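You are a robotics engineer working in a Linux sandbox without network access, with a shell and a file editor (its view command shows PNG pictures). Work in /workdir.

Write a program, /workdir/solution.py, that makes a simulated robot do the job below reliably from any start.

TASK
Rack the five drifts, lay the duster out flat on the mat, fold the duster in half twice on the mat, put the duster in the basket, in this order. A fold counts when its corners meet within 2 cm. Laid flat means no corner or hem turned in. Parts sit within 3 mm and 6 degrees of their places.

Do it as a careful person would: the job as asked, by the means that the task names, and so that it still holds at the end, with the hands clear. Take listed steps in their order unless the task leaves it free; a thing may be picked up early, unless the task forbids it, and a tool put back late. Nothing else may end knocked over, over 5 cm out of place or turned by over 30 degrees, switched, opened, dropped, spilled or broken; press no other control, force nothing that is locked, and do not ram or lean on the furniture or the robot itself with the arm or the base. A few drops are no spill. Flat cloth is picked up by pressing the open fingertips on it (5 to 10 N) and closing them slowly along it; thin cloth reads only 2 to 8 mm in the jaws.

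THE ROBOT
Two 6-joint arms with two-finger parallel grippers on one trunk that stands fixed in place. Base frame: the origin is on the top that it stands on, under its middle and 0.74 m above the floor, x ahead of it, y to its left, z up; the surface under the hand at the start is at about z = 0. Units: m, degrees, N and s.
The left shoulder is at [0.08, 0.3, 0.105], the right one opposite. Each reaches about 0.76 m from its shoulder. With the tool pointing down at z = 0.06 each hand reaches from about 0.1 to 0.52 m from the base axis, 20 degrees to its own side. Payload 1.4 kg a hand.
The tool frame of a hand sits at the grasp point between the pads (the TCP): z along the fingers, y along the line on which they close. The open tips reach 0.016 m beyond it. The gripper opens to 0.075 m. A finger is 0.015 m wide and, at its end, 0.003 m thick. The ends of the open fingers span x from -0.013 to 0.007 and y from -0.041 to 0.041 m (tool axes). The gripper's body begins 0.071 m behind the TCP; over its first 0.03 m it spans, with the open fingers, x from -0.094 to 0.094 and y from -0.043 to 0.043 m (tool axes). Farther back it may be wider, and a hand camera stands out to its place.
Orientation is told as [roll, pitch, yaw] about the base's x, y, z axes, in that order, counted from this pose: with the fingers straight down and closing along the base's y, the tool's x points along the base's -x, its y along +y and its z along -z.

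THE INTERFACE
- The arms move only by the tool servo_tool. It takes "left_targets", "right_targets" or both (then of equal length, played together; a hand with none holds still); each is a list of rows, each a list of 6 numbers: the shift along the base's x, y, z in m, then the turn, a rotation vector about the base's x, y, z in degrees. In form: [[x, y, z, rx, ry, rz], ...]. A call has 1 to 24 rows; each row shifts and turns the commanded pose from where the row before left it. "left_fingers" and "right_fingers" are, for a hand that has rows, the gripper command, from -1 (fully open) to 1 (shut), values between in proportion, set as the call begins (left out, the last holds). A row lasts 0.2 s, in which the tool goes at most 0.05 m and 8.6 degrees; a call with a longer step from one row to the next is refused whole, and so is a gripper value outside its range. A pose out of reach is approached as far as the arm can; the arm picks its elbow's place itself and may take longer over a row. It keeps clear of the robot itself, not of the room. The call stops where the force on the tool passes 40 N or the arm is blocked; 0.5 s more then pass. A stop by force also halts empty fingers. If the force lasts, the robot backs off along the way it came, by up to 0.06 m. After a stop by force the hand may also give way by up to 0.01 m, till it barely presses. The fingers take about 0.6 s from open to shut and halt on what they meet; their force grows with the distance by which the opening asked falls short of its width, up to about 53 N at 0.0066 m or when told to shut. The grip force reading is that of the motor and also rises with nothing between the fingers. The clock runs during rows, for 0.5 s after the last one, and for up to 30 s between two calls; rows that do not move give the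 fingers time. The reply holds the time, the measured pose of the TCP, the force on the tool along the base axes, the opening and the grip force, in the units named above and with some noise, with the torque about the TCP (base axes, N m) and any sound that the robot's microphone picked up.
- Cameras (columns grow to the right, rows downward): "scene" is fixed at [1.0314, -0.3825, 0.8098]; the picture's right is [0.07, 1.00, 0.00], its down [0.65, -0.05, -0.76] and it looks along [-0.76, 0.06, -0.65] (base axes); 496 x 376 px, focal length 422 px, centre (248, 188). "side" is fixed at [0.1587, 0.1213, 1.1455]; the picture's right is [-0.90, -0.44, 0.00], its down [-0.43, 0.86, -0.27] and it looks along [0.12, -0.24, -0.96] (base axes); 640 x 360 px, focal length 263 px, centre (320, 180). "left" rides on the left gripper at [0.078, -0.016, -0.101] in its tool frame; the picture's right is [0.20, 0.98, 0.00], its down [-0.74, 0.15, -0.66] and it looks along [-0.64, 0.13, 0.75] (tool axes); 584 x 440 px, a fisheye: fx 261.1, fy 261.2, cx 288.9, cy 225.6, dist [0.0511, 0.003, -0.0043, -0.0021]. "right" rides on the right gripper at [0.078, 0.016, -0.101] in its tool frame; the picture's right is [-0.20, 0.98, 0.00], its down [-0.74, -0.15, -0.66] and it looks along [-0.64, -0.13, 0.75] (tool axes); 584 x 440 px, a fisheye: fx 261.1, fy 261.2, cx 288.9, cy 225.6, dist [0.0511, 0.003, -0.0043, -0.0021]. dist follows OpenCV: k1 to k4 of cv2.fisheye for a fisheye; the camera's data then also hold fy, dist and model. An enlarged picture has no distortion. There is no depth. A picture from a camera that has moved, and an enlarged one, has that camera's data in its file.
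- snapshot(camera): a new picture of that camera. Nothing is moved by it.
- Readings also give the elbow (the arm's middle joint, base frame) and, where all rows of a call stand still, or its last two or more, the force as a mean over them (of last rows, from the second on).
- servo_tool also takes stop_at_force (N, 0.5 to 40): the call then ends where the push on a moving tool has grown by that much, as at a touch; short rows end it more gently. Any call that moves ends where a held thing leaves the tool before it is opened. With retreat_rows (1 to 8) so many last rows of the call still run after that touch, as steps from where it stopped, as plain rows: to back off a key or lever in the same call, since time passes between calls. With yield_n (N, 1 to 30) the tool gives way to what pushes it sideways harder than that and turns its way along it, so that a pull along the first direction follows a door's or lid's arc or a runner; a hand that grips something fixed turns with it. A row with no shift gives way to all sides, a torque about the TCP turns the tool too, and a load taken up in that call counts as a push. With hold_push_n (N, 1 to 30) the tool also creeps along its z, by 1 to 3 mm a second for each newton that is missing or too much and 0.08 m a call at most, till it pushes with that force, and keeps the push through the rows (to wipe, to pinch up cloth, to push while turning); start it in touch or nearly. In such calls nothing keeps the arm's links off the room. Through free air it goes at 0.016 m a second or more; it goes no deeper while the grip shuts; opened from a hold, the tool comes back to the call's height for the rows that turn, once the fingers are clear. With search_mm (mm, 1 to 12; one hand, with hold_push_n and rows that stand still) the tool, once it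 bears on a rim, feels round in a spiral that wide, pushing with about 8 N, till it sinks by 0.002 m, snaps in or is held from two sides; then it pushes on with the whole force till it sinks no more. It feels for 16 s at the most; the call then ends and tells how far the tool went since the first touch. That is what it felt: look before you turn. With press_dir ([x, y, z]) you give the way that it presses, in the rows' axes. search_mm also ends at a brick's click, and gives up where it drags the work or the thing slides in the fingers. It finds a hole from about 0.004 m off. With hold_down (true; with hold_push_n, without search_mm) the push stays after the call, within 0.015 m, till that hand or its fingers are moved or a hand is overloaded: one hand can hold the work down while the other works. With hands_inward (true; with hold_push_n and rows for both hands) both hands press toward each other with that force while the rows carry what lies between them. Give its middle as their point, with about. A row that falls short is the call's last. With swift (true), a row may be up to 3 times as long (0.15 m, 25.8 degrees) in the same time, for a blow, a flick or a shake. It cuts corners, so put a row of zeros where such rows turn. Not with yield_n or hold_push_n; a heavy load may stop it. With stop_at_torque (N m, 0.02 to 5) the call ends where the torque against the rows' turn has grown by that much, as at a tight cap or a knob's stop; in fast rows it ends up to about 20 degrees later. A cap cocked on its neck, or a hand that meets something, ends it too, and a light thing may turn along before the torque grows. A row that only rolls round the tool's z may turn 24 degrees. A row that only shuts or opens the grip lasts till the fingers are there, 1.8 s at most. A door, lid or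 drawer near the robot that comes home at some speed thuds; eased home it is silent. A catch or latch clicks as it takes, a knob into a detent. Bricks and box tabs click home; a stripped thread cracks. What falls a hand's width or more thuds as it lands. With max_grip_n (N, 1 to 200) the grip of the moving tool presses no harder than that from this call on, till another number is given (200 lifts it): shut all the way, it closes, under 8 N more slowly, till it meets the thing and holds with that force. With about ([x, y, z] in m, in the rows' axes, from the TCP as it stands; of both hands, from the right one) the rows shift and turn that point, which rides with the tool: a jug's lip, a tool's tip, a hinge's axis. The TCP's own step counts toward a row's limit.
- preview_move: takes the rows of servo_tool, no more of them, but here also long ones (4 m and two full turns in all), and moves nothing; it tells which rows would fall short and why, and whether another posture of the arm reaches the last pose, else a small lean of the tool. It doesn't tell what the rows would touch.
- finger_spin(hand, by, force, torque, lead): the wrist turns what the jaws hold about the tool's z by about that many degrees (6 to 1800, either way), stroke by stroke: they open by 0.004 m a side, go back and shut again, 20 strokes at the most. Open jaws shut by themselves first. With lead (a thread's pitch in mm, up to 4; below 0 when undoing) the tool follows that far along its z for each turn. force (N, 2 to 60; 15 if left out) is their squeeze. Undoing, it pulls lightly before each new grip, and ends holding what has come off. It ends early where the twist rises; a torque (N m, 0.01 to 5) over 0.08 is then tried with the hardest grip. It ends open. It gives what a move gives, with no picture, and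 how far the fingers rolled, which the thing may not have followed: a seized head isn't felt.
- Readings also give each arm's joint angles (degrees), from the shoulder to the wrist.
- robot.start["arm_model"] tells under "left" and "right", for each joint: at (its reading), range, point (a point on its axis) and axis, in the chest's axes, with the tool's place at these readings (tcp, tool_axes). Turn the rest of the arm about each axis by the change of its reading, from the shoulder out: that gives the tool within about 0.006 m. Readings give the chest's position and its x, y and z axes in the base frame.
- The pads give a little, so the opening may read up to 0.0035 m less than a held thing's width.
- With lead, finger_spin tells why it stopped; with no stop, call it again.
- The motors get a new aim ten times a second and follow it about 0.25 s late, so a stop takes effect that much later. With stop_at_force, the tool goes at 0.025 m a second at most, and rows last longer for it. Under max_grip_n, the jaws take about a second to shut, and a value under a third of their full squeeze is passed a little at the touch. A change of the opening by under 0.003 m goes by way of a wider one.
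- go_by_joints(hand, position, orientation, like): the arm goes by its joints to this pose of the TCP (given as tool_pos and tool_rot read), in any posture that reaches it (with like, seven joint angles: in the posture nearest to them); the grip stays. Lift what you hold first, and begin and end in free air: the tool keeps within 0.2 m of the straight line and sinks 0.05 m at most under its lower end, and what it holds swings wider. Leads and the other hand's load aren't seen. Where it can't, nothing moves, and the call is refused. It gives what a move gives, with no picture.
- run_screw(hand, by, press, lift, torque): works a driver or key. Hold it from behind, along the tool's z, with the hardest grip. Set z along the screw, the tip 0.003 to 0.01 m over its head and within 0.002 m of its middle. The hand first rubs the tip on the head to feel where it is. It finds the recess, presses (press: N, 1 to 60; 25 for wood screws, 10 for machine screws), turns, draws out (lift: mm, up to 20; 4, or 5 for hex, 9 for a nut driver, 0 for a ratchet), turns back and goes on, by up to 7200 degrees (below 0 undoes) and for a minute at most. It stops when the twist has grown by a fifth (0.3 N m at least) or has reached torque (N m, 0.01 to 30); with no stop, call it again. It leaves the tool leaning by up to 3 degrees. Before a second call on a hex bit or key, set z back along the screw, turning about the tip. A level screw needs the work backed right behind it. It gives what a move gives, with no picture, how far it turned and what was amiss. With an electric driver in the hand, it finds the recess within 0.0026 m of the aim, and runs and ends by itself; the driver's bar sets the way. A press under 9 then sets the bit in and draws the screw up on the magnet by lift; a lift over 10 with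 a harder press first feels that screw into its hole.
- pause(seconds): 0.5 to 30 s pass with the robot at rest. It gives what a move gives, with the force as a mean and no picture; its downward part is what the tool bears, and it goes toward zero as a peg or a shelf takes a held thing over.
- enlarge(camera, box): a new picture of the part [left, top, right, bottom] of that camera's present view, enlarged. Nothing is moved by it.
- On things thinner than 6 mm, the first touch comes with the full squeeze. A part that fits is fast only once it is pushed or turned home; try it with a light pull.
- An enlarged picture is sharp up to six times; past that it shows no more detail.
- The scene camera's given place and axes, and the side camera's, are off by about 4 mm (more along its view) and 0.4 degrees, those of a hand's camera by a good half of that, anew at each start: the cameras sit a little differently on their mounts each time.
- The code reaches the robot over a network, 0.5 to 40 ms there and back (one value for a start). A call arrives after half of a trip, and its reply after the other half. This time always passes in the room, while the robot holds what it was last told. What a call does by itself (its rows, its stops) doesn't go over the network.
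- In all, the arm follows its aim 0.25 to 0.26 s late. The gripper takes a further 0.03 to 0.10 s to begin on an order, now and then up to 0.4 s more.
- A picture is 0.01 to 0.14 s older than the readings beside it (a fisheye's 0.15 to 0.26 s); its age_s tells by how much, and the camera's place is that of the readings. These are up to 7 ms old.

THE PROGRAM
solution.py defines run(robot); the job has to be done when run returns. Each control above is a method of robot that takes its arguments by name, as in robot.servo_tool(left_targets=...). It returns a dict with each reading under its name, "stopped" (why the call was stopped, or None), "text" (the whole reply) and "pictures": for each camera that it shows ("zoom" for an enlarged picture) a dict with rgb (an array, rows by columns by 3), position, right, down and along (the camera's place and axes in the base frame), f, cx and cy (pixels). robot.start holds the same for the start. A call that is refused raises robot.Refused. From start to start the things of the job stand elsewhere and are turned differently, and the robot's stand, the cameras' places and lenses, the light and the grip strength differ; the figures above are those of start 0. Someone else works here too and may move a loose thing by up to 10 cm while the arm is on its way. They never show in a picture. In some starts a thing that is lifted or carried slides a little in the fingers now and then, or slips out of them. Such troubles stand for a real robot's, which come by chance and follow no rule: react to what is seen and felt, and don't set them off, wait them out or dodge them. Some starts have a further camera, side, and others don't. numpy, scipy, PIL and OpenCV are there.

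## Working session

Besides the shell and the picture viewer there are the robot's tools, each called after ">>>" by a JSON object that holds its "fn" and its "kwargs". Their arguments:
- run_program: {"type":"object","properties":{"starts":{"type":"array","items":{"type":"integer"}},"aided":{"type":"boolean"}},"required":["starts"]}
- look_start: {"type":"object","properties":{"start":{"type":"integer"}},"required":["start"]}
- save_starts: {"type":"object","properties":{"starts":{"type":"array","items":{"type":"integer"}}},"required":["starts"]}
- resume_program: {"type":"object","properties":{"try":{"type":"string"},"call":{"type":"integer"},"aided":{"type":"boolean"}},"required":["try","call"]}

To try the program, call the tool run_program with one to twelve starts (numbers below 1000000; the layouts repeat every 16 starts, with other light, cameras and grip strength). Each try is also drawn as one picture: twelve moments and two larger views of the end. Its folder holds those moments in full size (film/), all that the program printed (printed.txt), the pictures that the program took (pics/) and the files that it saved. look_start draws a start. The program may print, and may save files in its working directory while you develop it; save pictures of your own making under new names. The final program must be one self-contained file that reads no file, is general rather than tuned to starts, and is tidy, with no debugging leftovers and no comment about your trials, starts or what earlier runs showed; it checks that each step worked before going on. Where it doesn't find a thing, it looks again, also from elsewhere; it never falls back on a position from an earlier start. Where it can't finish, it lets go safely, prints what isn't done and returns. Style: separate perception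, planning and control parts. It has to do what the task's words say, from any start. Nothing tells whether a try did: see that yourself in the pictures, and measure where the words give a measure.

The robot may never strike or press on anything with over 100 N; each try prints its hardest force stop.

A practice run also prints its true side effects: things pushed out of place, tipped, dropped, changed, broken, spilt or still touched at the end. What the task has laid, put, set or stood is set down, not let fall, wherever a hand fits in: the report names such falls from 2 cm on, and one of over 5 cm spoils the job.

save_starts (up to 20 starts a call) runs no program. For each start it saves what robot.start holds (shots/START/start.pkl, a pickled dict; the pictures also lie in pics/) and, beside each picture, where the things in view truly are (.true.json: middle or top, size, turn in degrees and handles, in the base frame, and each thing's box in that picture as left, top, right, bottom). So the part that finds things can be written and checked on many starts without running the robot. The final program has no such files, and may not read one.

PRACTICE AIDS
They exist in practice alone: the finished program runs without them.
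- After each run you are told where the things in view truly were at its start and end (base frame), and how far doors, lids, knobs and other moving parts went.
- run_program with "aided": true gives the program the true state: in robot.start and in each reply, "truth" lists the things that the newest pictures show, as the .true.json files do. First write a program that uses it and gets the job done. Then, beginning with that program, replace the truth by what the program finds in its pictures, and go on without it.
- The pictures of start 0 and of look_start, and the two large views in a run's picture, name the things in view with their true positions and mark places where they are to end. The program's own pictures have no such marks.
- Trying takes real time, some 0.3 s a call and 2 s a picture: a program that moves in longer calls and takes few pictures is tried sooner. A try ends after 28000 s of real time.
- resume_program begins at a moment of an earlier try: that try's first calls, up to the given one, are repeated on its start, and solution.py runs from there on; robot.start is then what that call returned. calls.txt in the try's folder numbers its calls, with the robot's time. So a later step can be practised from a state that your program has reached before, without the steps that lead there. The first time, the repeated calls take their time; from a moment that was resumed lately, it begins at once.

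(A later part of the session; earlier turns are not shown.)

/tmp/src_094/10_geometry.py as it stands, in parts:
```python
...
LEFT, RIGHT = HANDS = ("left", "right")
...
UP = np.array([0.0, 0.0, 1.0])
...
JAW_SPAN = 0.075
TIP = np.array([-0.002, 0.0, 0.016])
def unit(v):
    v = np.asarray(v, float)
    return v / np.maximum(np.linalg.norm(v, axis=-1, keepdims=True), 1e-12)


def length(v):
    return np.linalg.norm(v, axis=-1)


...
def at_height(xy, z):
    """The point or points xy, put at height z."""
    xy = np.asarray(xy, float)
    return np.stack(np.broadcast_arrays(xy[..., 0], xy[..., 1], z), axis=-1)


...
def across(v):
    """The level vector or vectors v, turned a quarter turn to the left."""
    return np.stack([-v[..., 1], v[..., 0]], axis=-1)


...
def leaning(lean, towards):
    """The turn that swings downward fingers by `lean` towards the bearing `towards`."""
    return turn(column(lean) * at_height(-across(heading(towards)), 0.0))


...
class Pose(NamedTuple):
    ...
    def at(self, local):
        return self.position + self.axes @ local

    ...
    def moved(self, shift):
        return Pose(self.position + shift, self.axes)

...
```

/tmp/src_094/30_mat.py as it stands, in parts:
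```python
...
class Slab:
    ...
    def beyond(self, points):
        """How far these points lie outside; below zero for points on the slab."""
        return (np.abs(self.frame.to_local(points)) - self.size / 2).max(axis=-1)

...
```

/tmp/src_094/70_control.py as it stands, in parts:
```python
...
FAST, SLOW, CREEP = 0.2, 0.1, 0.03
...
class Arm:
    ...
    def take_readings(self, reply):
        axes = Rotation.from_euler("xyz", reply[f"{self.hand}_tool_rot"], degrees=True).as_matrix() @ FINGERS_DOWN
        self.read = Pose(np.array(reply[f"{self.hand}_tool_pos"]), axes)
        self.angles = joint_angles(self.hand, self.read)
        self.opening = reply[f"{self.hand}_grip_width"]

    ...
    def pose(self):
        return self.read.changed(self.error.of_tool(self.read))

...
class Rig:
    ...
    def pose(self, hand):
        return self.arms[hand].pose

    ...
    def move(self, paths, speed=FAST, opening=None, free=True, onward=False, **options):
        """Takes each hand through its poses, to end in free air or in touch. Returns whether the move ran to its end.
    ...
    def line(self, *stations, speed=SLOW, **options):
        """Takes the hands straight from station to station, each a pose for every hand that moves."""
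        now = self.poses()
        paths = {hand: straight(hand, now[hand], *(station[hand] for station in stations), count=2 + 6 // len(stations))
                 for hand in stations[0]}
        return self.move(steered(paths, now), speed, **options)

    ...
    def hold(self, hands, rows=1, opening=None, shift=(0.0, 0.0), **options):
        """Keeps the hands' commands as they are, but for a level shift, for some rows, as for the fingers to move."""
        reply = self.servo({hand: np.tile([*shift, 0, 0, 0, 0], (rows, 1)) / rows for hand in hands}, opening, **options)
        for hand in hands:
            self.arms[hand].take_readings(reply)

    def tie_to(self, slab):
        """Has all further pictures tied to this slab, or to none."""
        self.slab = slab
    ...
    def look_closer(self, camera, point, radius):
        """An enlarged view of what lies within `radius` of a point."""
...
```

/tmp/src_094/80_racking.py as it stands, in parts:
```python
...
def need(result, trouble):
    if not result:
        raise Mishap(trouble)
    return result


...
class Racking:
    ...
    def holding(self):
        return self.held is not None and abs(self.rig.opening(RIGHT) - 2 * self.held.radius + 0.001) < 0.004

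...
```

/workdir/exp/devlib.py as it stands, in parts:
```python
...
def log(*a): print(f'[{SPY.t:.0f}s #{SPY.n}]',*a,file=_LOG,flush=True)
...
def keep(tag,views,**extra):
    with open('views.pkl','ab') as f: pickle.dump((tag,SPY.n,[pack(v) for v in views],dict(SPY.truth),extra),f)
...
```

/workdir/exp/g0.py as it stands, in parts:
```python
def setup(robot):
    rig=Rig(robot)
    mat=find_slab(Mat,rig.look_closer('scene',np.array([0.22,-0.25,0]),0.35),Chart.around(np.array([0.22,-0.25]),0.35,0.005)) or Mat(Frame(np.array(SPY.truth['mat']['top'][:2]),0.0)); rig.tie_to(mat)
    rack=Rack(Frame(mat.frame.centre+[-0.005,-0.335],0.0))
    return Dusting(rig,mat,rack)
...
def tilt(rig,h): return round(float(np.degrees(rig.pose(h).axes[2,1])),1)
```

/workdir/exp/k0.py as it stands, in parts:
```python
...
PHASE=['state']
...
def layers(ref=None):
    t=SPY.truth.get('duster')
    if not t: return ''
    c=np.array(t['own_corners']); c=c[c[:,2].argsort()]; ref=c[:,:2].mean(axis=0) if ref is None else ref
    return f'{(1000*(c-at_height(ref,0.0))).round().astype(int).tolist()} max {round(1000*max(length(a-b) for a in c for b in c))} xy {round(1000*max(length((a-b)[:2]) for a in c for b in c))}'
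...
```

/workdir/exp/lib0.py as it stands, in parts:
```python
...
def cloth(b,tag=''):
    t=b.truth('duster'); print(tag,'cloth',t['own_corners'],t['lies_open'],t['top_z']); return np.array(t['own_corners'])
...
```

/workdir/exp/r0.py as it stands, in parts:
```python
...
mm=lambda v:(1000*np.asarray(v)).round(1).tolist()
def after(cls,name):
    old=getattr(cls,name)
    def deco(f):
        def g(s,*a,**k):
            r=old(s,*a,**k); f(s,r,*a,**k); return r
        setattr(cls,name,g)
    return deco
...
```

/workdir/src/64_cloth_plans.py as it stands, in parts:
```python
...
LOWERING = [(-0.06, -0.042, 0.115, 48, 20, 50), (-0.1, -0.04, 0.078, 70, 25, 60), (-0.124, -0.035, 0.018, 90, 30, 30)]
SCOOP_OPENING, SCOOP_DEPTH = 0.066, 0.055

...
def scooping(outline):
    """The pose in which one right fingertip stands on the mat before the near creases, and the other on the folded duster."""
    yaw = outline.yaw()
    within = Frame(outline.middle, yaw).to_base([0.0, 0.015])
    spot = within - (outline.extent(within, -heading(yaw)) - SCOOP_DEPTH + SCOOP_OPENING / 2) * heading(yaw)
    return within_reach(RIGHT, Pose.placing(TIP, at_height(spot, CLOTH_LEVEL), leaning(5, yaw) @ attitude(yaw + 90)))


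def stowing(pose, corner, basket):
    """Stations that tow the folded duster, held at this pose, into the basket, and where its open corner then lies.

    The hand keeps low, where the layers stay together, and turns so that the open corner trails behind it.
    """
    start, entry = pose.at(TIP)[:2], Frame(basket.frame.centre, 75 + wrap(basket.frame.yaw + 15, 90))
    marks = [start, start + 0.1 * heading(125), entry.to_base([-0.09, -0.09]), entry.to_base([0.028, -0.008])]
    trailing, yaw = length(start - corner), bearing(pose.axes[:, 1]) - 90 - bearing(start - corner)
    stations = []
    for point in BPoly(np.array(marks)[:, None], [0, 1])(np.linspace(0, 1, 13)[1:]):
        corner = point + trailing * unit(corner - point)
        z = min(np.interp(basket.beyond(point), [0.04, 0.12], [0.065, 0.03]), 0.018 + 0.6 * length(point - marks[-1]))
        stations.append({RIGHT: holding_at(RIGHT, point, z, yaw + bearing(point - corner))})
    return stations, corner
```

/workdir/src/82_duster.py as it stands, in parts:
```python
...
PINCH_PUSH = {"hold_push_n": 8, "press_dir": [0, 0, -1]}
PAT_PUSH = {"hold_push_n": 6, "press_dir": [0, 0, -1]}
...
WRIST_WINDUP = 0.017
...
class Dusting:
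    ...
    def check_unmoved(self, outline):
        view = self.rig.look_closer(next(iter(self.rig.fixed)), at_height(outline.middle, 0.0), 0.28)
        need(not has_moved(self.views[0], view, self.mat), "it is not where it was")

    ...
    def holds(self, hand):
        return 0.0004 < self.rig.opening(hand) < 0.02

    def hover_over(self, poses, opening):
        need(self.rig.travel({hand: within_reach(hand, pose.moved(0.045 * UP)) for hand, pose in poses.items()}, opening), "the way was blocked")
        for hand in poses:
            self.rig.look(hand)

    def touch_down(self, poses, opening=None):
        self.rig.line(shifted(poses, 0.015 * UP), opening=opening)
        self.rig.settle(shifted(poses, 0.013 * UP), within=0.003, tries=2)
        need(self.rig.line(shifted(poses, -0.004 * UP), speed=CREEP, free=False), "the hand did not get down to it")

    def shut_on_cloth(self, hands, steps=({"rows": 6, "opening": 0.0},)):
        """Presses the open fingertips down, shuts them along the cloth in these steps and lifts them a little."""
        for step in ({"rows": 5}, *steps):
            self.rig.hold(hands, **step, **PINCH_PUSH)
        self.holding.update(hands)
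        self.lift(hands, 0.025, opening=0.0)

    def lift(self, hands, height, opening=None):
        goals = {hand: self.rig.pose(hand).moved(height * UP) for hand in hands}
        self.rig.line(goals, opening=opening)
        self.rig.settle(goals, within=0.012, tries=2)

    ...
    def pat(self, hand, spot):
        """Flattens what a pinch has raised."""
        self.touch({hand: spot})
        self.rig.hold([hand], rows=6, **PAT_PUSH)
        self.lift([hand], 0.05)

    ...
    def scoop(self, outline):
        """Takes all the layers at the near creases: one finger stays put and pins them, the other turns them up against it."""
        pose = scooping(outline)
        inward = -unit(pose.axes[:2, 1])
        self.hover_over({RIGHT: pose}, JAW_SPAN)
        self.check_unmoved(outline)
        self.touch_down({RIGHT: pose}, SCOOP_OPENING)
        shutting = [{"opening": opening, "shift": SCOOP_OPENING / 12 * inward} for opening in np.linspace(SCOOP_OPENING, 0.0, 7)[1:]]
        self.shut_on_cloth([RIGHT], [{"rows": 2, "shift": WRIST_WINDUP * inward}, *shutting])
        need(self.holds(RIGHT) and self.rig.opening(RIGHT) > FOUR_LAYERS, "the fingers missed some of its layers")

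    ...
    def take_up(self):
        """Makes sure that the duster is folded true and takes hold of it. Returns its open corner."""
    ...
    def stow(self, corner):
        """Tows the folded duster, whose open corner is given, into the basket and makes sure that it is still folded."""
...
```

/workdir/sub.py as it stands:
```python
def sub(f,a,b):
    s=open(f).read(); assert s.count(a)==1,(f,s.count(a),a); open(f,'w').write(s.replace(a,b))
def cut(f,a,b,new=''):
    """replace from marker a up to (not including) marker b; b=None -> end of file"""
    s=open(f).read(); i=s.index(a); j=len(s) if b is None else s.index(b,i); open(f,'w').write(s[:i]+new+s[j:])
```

View /workdir/my/m.png

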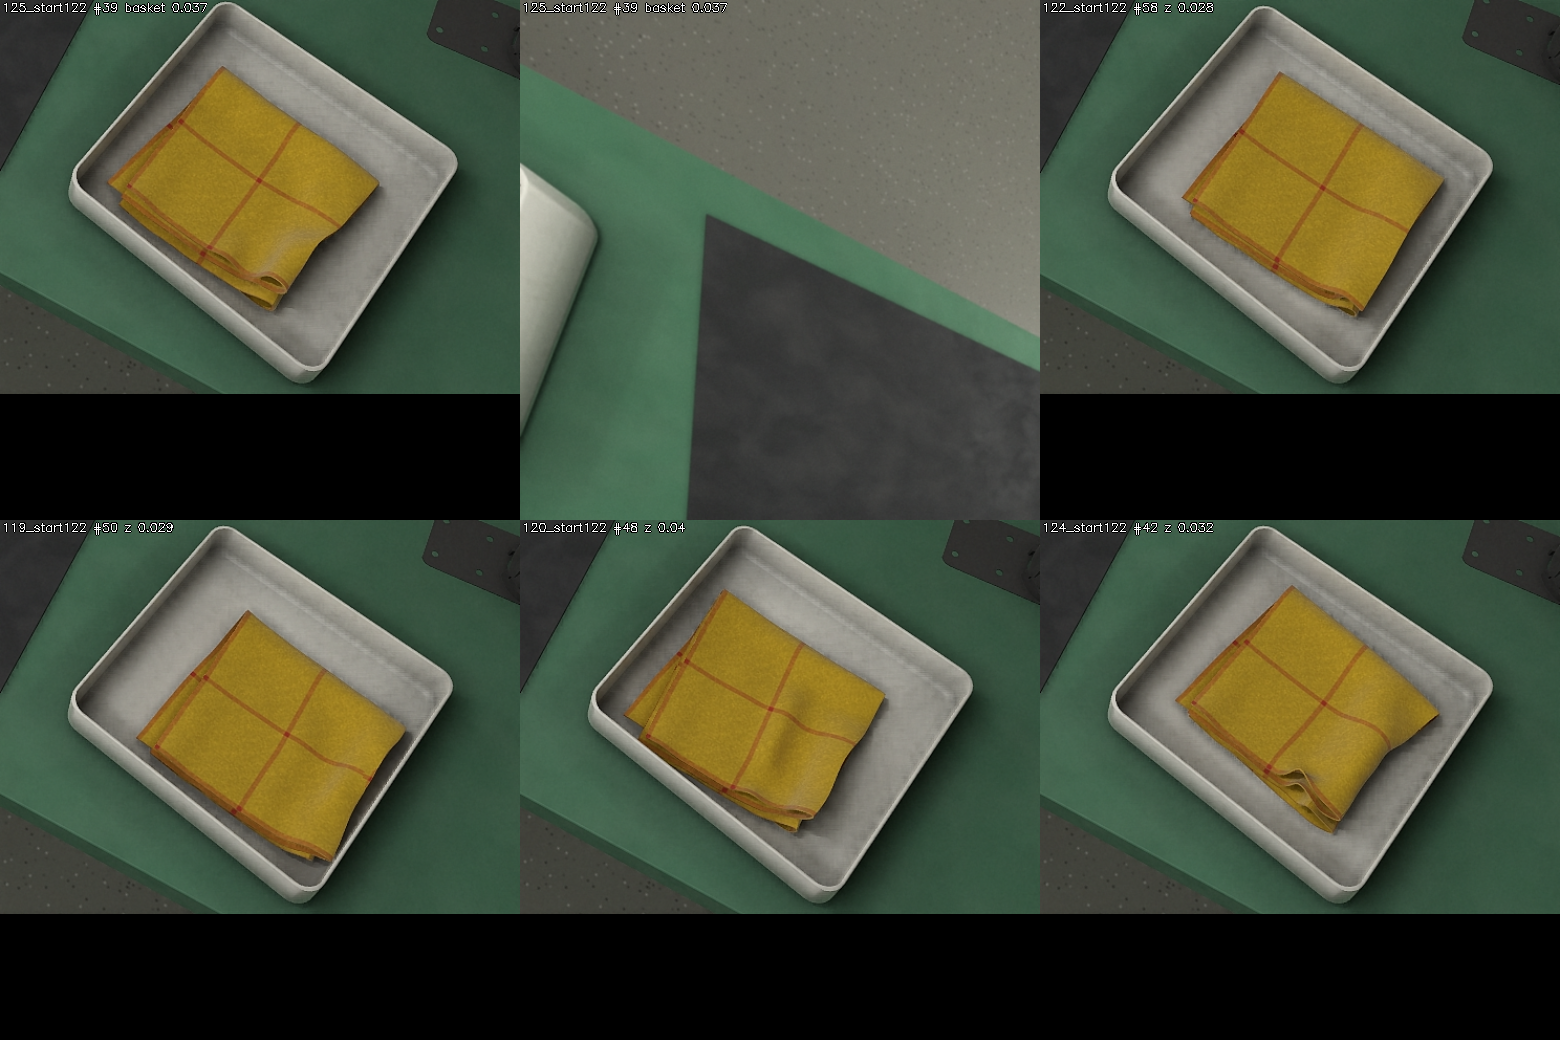

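```bash
cd /workdir; tail -18 runs/125_start122/calls.txt | cut -c1-150; cat > exp/s5.py <<'F'
VAR=dict()
def main(robot):
    log(VAR)
    D=setup(robot); rig=D.rig; PHASE[0]='x'; D.holding={RIGHT}
    p=rig.pose(RIGHT); tip=p.at(TIP)[:2]; tail=-unit(p.axes[:2,1])
    def Z(tag=''): keep('z',[rig.look_closer('scene',at_height(tip+0.03*tail,0.01),0.14)]); log(tag,mm(rig.pose(RIGHT).at(TIP)),layers())
    Z('held')
    rig.line({RIGHT:p.moved((0.006-p.at(TIP)[2])*UP)},speed=CREEP,free=False); rig.hold([RIGHT],rows=5,**PAT_PUSH); Z('pressed')
    for w in (0.02,0.04):
        rig.hold([RIGHT],rows=2,opening=w,**PAT_PUSH); Z(f'open {w}')
    D.lift([RIGHT],0.06); Z('lifted')
    D.pat(RIGHT,tip-0.01*tail+0.035*across(tail)); Z('pat')
F
./var s5 ""
```

```text
502 569.9 s servo_tool
503 569.9 s snapshot
504 574.3 s servo_tool
505 574.3 s snapshot
506 574.4 s snapshot
507 574.4 s snapshot
508 580.4 s servo_tool
509 581.5 s servo_tool
510 583.6 s servo_tool
511 588.6 s servo_tool
512 588.6 s enlarge
513 588.7 s snapshot
514 588.7 s enlarge
515 589.9 s servo_tool
516 589.9 s enlarge
517 590.5 s enlarge
518 591.2 s snapshot
519 591.2 s enlarge
```

>>> {"fn": "resume_program", "kwargs": {"try": "125_start122", "call": 508, "aided": true}}

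```text
start 122: the program ran to its end; ended at 601 s after 23 calls; force stops 0; side effects: none; picture: runs/131_start122/film.png
truly, at the start (base frame, m): red bearing drift middle [0.448, -0.59, 0.025], turned -13.0 degrees; purple bearing drift middle [0.331, -0.599, 0.025], turned 35.0 degrees; blue bearing drift middle [0.282, -0.725, 0.025], turned -172.0 degrees; green bearing drift middle [0.322, -0.54, 0.025], turned 99.0 degrees; orange bearing drift middle [0.421, -0.654, 0.025], turned 47.0 degrees; duster middle [0.21, -0.313, 0.023], its own corners [[0.149, -0.327, 0.005], [0.118, -0.255, 0.009], [0.226, -0.354, 0.048], [0.298, -0.379, 0.004]], 23% lying open; mat top [0.22, -0.3, 0.003], turned 90.0 degrees; cloth basket top [0.304, 0.116, 0.004], turned 77.0 degrees; basket middle [0.304, 0.116, 0.02], turned 77.0 degrees; clipboard middle [-0.105, -0.72, 0.009], turned 176.0 degrees
truly, at the end (base frame, m): red bearing drift middle [0.227, -0.683, 0.033], turned -37.0 degrees; purple bearing drift middle [0.227, -0.635, 0.033], turned 20.0 degrees; blue bearing drift middle [0.227, -0.587, 0.033], turned -172.0 degrees; green bearing drift middle [0.175, -0.663, 0.033], turned 35.0 degrees; orange bearing drift middle [0.175, -0.607, 0.033], turned 17.0 degrees; duster middle [0.32, 0.126, 0.01], its own corners [[0.375, 0.045, 0.014], [0.383, 0.045, 0.009], [0.39, 0.047, 0.008], [0.376, 0.03, 0.005]], 25% lying open; mat top [0.22, -0.3, 0.003], turned 90.0 degrees; cloth basket top [0.304, 0.116, 0.004], turned 77.0 degrees; basket middle [0.304, 0.116, 0.02], turned 77.0 degrees
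real 38 cpu 1
```

```bash
cd /workdir; ./shown 1 3 420
```

```text
131_start122
[580s #2] {}
[580s #4] held [309.8, 162.6, 32.3] [[-6, -12, 5], [2, 4, 9], [9, 5, 9], [-5, 4, 13]] max 23 xy 23
[584s #7] pressed [308.6, 173.3, 28.8] [[-6, -12, 5], [8, 4, 8], [2, 3, 9], [-6, 4, 13]] max 21 xy 21
[585s #9] open 0.02 [308.7, 173.7, 25.9] [[-6, -12, 5], [3, 3, 9], [10, 5, 9], [-7, 4, 13]] max 23 xy 23
[587s #11] open 0.04 [310.7, 181.6, 29.5] [[-5, -11, 5], [9, 5, 9], [2, 3, 10], [-6, 4, 14]] max 22 xy 21
[589s #13] lifted [311.3, 180.6, 99.4] [[-5, -11, 5], [9, 5, 9], [2, 3, 10], [-6, 4, 14]] max 22 xy 21
[589s #14] PATTED before [[-5, -11, 5], [9, 5, 9], [2, 3, 10], [-6, 4, 14]] max 22 xy 21
[601s #23] pat [352.2, 169.4, 64.5] [[-5, -12, 5], [9, 5, 8], [2, 3, 9], [-6, 3, 14]] max 22 xy 22
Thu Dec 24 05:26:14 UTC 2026
```

View /workdir/my/m.png

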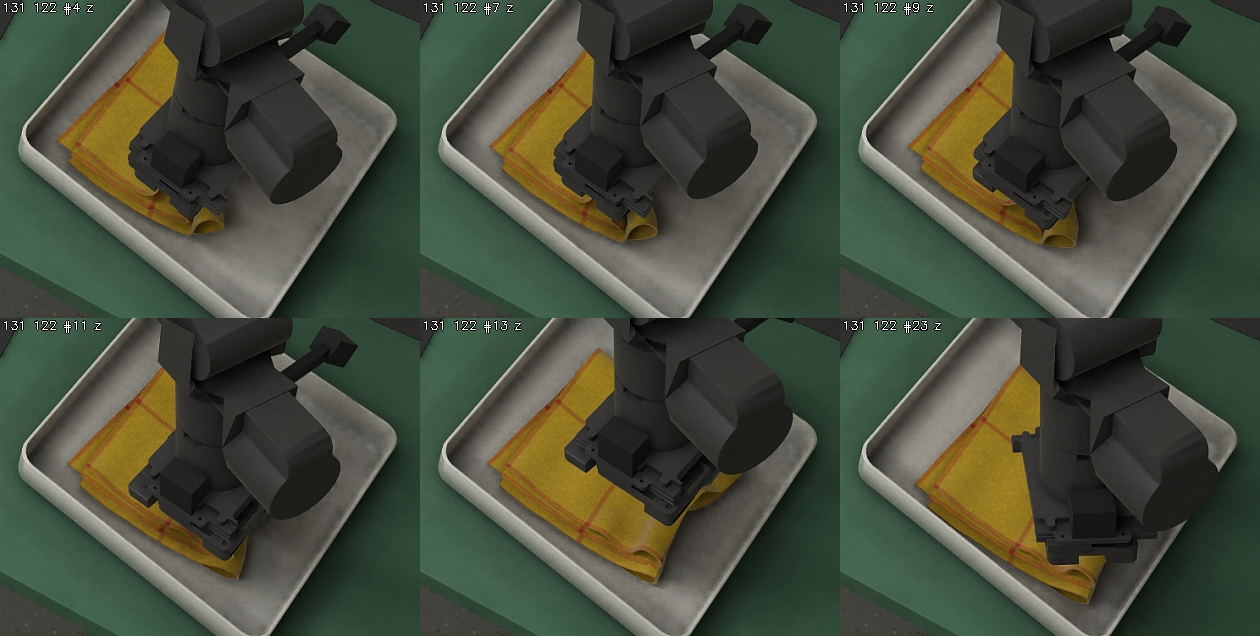

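```bash
cd /workdir; python3 - <<'F'
from sub import *
f='src/82_duster.py'
cut(f,"    def shut_on_cloth","    def lift",'''    def shut_on_cloth(self, hands):
        """Presses the open fingertips down and shuts them along the cloth."""
        self.rig.hold(hands, rows=5, **PINCH_PUSH)
        self.rig.hold(hands, rows=6, opening=0.0, **PINCH_PUSH)
        self.holding.update(hands)
        self.lift(hands, 0.025, opening=0.0)

''')
cut(f,"        pose = scooping(outline)","        need(self.holds(RIGHT) and self",'''        rig, pose = self.rig, scooping(outline)
        inward = -unit(pose.axes[:2, 1])
        self.hover_over({RIGHT: pose}, JAW_SPAN)
        self.check_unmoved(outline)
        self.touch_down({RIGHT: pose}, SCOOP_OPENING)
        pin, wound_up = pose.at(TIP)[:2] @ inward + SCOOP_OPENING / 2 + 0.003, False
        for opening in np.linspace(SCOOP_OPENING, 0.0, 8)[1:]:
            if not wound_up:
                rig.hold([RIGHT], rows=5, **PINCH_PUSH)
                rig.hold([RIGHT], rows=2, shift=WRIST_WINDUP * inward, **PINCH_PUSH)
            lag = pin - opening / 2 - rig.pose(RIGHT).at(TIP)[:2] @ inward
            wound_up = rig.hold([RIGHT], opening=opening, shift=np.clip(lag, 0.0, 0.012) * inward, **PINCH_PUSH)
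        self.holding.add(RIGHT)
        self.lift([RIGHT], 0.025, opening=0.0)
''')
sub(f,"self.rig.opening(RIGHT) > FOUR","rig.opening(RIGHT) > FOUR")
f='src/70_control.py'
sub(f,'''        """Keeps the hands' commands as they are, but for a level shift, for some rows, as for the fingers to move."""''','''        """Keeps the hands' commands as they are, but for a level shift, for some rows. Returns whether they all ran."""''')
sub(f,'''            self.arms[hand].take_readings(reply)

    def tie_to''','''            self.arms[hand].take_readings(reply)
        return not reply["stopped"]

    def tie_to''')
f='src/64_cloth_plans.py'
sub(f,"0.066, 0.055","0.068, 0.058")
sub(f,"leaning(5, yaw)","leaning(4.5, yaw)")
sub(f,"z = min(np.interp(basket.beyond(point), [0.04, 0.12], [0.065, 0.03]), 0.018 + 0.6 * length(point - marks[-1]))","z = min(np.interp(basket.beyond(point), [-0.01, 0.12], [0.1, 0.03]), 0.018 + 1.3 * length(point - marks[-1]))")
F
cat > exp/t4.py <<'F'
VAR=dict()
@after(Rig,"hold")
def _(s,r,hands,*a,**k):
    if 'shift' in k: log('  step',r,mm(s.pose(RIGHT).at(TIP)+[s.opening(RIGHT)/2,0,0]),tilt(s,RIGHT),s.opening(RIGHT),SPY.last['right_grasp_force'],mm(k['shift'][0]))
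def main(robot):
    globals().update(VAR)
    D=setup(robot); PHASE[0]='fold_again'; D.stow(D.take_up())
F
./mk r0 g0 k0 w0 t4
```

```text
(no output)
```

>>> {"fn": "resume_program", "kwargs": {"try": "114_start122", "call": 475, "aided": true}}

```text
start 122: the program ran to its end; ended at 591 s after 42 calls; force stops 0; side effects: none; picture: runs/132_start122/film.png
truly, at the start (base frame, m): red bearing drift middle [0.448, -0.59, 0.025], turned -13.0 degrees; purple bearing drift middle [0.331, -0.599, 0.025], turned 35.0 degrees; blue bearing drift middle [0.282, -0.725, 0.025], turned -172.0 degrees; green bearing drift middle [0.322, -0.54, 0.025], turned 99.0 degrees; orange bearing drift middle [0.421, -0.654, 0.025], turned 47.0 degrees; duster middle [0.21, -0.313, 0.023], its own corners [[0.149, -0.327, 0.005], [0.118, -0.255, 0.009], [0.226, -0.354, 0.048], [0.298, -0.379, 0.004]], 23% lying open; mat top [0.22, -0.3, 0.003], turned 90.0 degrees; cloth basket top [0.304, 0.116, 0.004], turned 77.0 degrees; basket middle [0.304, 0.116, 0.02], turned 77.0 degrees; clipboard middle [-0.105, -0.72, 0.009], turned 176.0 degrees
truly, at the end (base frame, m): red bearing drift middle [0.227, -0.683, 0.033], turned -37.0 degrees; purple bearing drift middle [0.227, -0.635, 0.033], turned 20.0 degrees; blue bearing drift middle [0.227, -0.587, 0.033], turned -172.0 degrees; green bearing drift middle [0.175, -0.663, 0.033], turned 35.0 degrees; orange bearing drift middle [0.175, -0.607, 0.033], turned 17.0 degrees; duster middle [0.314, 0.131, 0.01], its own corners [[0.363, 0.041, 0.011], [0.37, 0.046, 0.011], [0.372, 0.046, 0.009], [0.368, 0.04, 0.005]], 25% lying open; mat top [0.22, -0.3, 0.003], turned 90.0 degrees;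 cloth basket top [0.304, 0.116, 0.004], turned 77.0 degrees
real 76 cpu 5
```

>>> {"fn": "resume_program", "kwargs": {"try": "114_start122", "call": 475, "aided": true}}

```text
start 122: the program ran to its end; ended at 596 s after 47 calls; force stops 0; side effects: none; picture: runs/133_start122/film.png
truly, at the start (base frame, m): red bearing drift middle [0.448, -0.59, 0.025], turned -13.0 degrees; purple bearing drift middle [0.331, -0.599, 0.025], turned 35.0 degrees; blue bearing drift middle [0.282, -0.725, 0.025], turned -172.0 degrees; green bearing drift middle [0.322, -0.54, 0.025], turned 99.0 degrees; orange bearing drift middle [0.421, -0.654, 0.025], turned 47.0 degrees; duster middle [0.21, -0.313, 0.023], its own corners [[0.149, -0.327, 0.005], [0.118, -0.255, 0.009], [0.226, -0.354, 0.048], [0.298, -0.379, 0.004]], 23% lying open; mat top [0.22, -0.3, 0.003], turned 90.0 degrees; cloth basket top [0.304, 0.116, 0.004], turned 77.0 degrees; basket middle [0.304, 0.116, 0.02], turned 77.0 degrees; clipboard middle [-0.105, -0.72, 0.009], turned 176.0 degrees
truly, at the end (base frame, m): red bearing drift middle [0.227, -0.683, 0.033], turned -37.0 degrees; purple bearing drift middle [0.227, -0.635, 0.033], turned 20.0 degrees; blue bearing drift middle [0.227, -0.587, 0.033], turned -172.0 degrees; green bearing drift middle [0.175, -0.663, 0.033], turned 35.0 degrees; orange bearing drift middle [0.175, -0.607, 0.033], turned 17.0 degrees; duster middle [0.302, 0.111, 0.01], its own corners [[0.348, 0.024, 0.013], [0.357, 0.023, 0.008], [0.359, 0.025, 0.007], [0.339, 0.012, 0.005]], 25% lying open; mat top [0.22, -0.3, 0.003], turned 90.0 degrees; cloth basket top [0.304, 0.116, 0.004], turned 77.0 degrees; basket middle [0.304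, 0.116, 0.02], turned 77.0 degrees
real 90 cpu 4
```

>>> {"fn": "resume_program", "kwargs": {"try": "114_start122", "call": 475, "aided": true}}

```text
start 122: the program ran to its end; ended at 596 s after 44 calls; force stops 0; side effects: none; picture: runs/134_start122/film.png
truly, at the start (base frame, m): red bearing drift middle [0.448, -0.59, 0.025], turned -13.0 degrees; purple bearing drift middle [0.331, -0.599, 0.025], turned 35.0 degrees; blue bearing drift middle [0.282, -0.725, 0.025], turned -172.0 degrees; green bearing drift middle [0.322, -0.54, 0.025], turned 99.0 degrees; orange bearing drift middle [0.421, -0.654, 0.025], turned 47.0 degrees; duster middle [0.21, -0.313, 0.023], its own corners [[0.149, -0.327, 0.005], [0.118, -0.255, 0.009], [0.226, -0.354, 0.048], [0.298, -0.379, 0.004]], 23% lying open; mat top [0.22, -0.3, 0.003], turned 90.0 degrees; cloth basket top [0.304, 0.116, 0.004], turned 77.0 degrees; basket middle [0.304, 0.116, 0.02], turned 77.0 degrees; clipboard middle [-0.105, -0.72, 0.009], turned 176.0 degrees
truly, at the end (base frame, m): red bearing drift middle [0.227, -0.683, 0.033], turned -37.0 degrees; purple bearing drift middle [0.227, -0.635, 0.033], turned 20.0 degrees; blue bearing drift middle [0.227, -0.587, 0.033], turned -172.0 degrees; green bearing drift middle [0.175, -0.663, 0.033], turned 35.0 degrees; orange bearing drift middle [0.175, -0.607, 0.033], turned 17.0 degrees; duster middle [0.307, 0.111, 0.01], its own corners [[0.353, 0.022, 0.013], [0.363, 0.022, 0.008], [0.366, 0.025, 0.007], [0.344, 0.012, 0.005]], 26% lying open; mat top [0.22, -0.3, 0.003], turned 90.0 degrees; cloth basket top [0.304, 0.116, 0.004], turned 77.0 degrees
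real 99 cpu 5
```

```bash
cd /workdir; for r in $(ls runs | tail -3); do grep -h " step" runs/$r/log.txt | cut -c12-; echo; done; ./folds 3 3 300
```

```text
  step True [296.7, -188.9, 4.8] -2.5 0.0682 0.8 17.0
  step True [297.0, -190.3, 4.1] -2.0 0.0578 0.0 8.2
  step True [305.1, -189.9, 4.1] -3.1 0.0485 0.0 7.5
  step True [305.4, -189.2, 4.0] -4.1 0.0391 0.4 0.0
  step True [301.4, -190.0, 3.8] -4.1 0.0286 0.0 0.0
  step True [298.1, -190.2, 3.6] -4.2 0.0201 7.6 3.1
  step True [293.2, -191.8, 4.4] -3.0 0.0126 34.8 7.0
  step True [293.6, -192.8, 4.7] -0.6 0.0125 34.5 12.0

  step True [297.1, -187.3, 4.3] -2.1 0.0683 1.8 17.0
  step True [301.5, -188.1, 4.0] -2.3 0.058 0.3 7.8
  step True [303.9, -187.6, 4.0] -2.8 0.0486 0.1 3.1
  step True [302.5, -187.5, 3.8] -3.4 0.0385 0.1 0.9
  step True [301.4, -187.2, 3.8] -3.9 0.0287 0.8 2.1
  step False [295.3, -188.3, 5.5] -3.2 0.022 0.1 3.1
  step True [294.9, -190.5, 4.2] -2.0 0.0186 0.1 17.0
  step False [293.5, -189.3, 5.8] -0.5 0.0097 3.0 9.4
  step True [294.6, -190.4, 4.7] 1.2 0.0096 1.2 17.0
  step True [292.9, -192.5, 5.3] 3.2 0.0032 52.5 10.1

  step True [298.2, -187.4, 5.3] -2.4 0.0682 0.9 17.0
  step True [297.6, -188.9, 5.2] -2.1 0.0579 0.2 6.7
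  step True [299.7, -189.6, 5.3] -2.3 0.0476 0.0 7.0
  step True [302.5, -189.8, 4.8] -3.3 0.0357 0.2 4.6
  step True [303.2, -189.0, 5.0] -3.9 0.0285 0.0 0.7
  step True [299.2, -189.3, 5.2] -3.9 0.0196 5.7 1.3
  step False [293.0, -192.1, 7.0] -2.4 0.0128 0.0 5.7
  step True [294.0, -194.3, 5.8] -1.0 0.0093 5.5 17.0
  step True [292.3, -197.2, 6.1] 1.1 0.0036 51.3 10.6

132_start122
[543s #10]   QUART True 6 [162.0,163.5] 0.269 [[2,-1,4],[-2,2,8],[-3,3,9],[3,-4,11]] max 9 xy 8
[571s #29] SCOOPED 0.0034 [[1,0,4],[-3,3,7],[-2,2,9],[5,-5,10]] max 12 xy 11
[590s #40] BASKET [[0,-3,5],[4,3,9],[2,3,11],[-5,-2,11]] max 10 xy 10
[591s #42]   QUART True 3 [158.1,162.6] 0.248 [[0,-3,5],[4,3,9],[2,3,11],[-5,-2,11]] max 10 xy 10
133_start122
[543s #10]   QUART True 2 [162.0,162.0] 0.267 [[2,-1,4],[-2,2,8],[-3,3,9],[3,-4,11]] max 9 xy 8
[564s #24]   STOPPED: stopped in row 1 (right hand): the held thing left the tool; the commanded pose is now the measured one
[568s #27]   STOPPED: stopped in row 1 (right hand): the held thing left the tool; the commanded pose is now the measured one
[576s #34] SCOOPED 0.0031 [[-4,4,4],[-1,3,5],[0,2,7],[5,-7,10]] max 15 xy 14
[595s #45] BASKET [[-12,-9,5],[8,4,7],[6,2,8],[-3,3,13]] max 24 xy 24
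[596s #47]   QUART True 16 [157.7,167.2] 0.246 [[-12,-9,5],[8,4,7],[6,2,8],[-3,3,13]] max 24 xy 24
134_start122
[543s #10]   QUART True 4 [162.0,162.0] 0.267 [[2,-1,4],[-2,2,8],[-3,3,9],[3,-4,11]] max 9 xy 8
[566s #24]   STOPPED: stopped in row 1 (right hand): the held thing left the tool; the commanded pose is now the measured one
[576s #31] SCOOPED 0.0036 [[-4,2,4],[2,2,6],[-3,4,6],[6,-7,9]] max 15 xy 14
[595s #42] BASKET [[-13,-8,5],[10,5,7],[7,2,8],[-4,2,13]] max 26 xy 26
[596s #44]   QUART True 8 [158.3,166.7] 0.253 [[-13,-8,5],[10,5,7],[7,2,8],[-4,2,13]] max 26 xy 26
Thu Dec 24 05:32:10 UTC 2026
```

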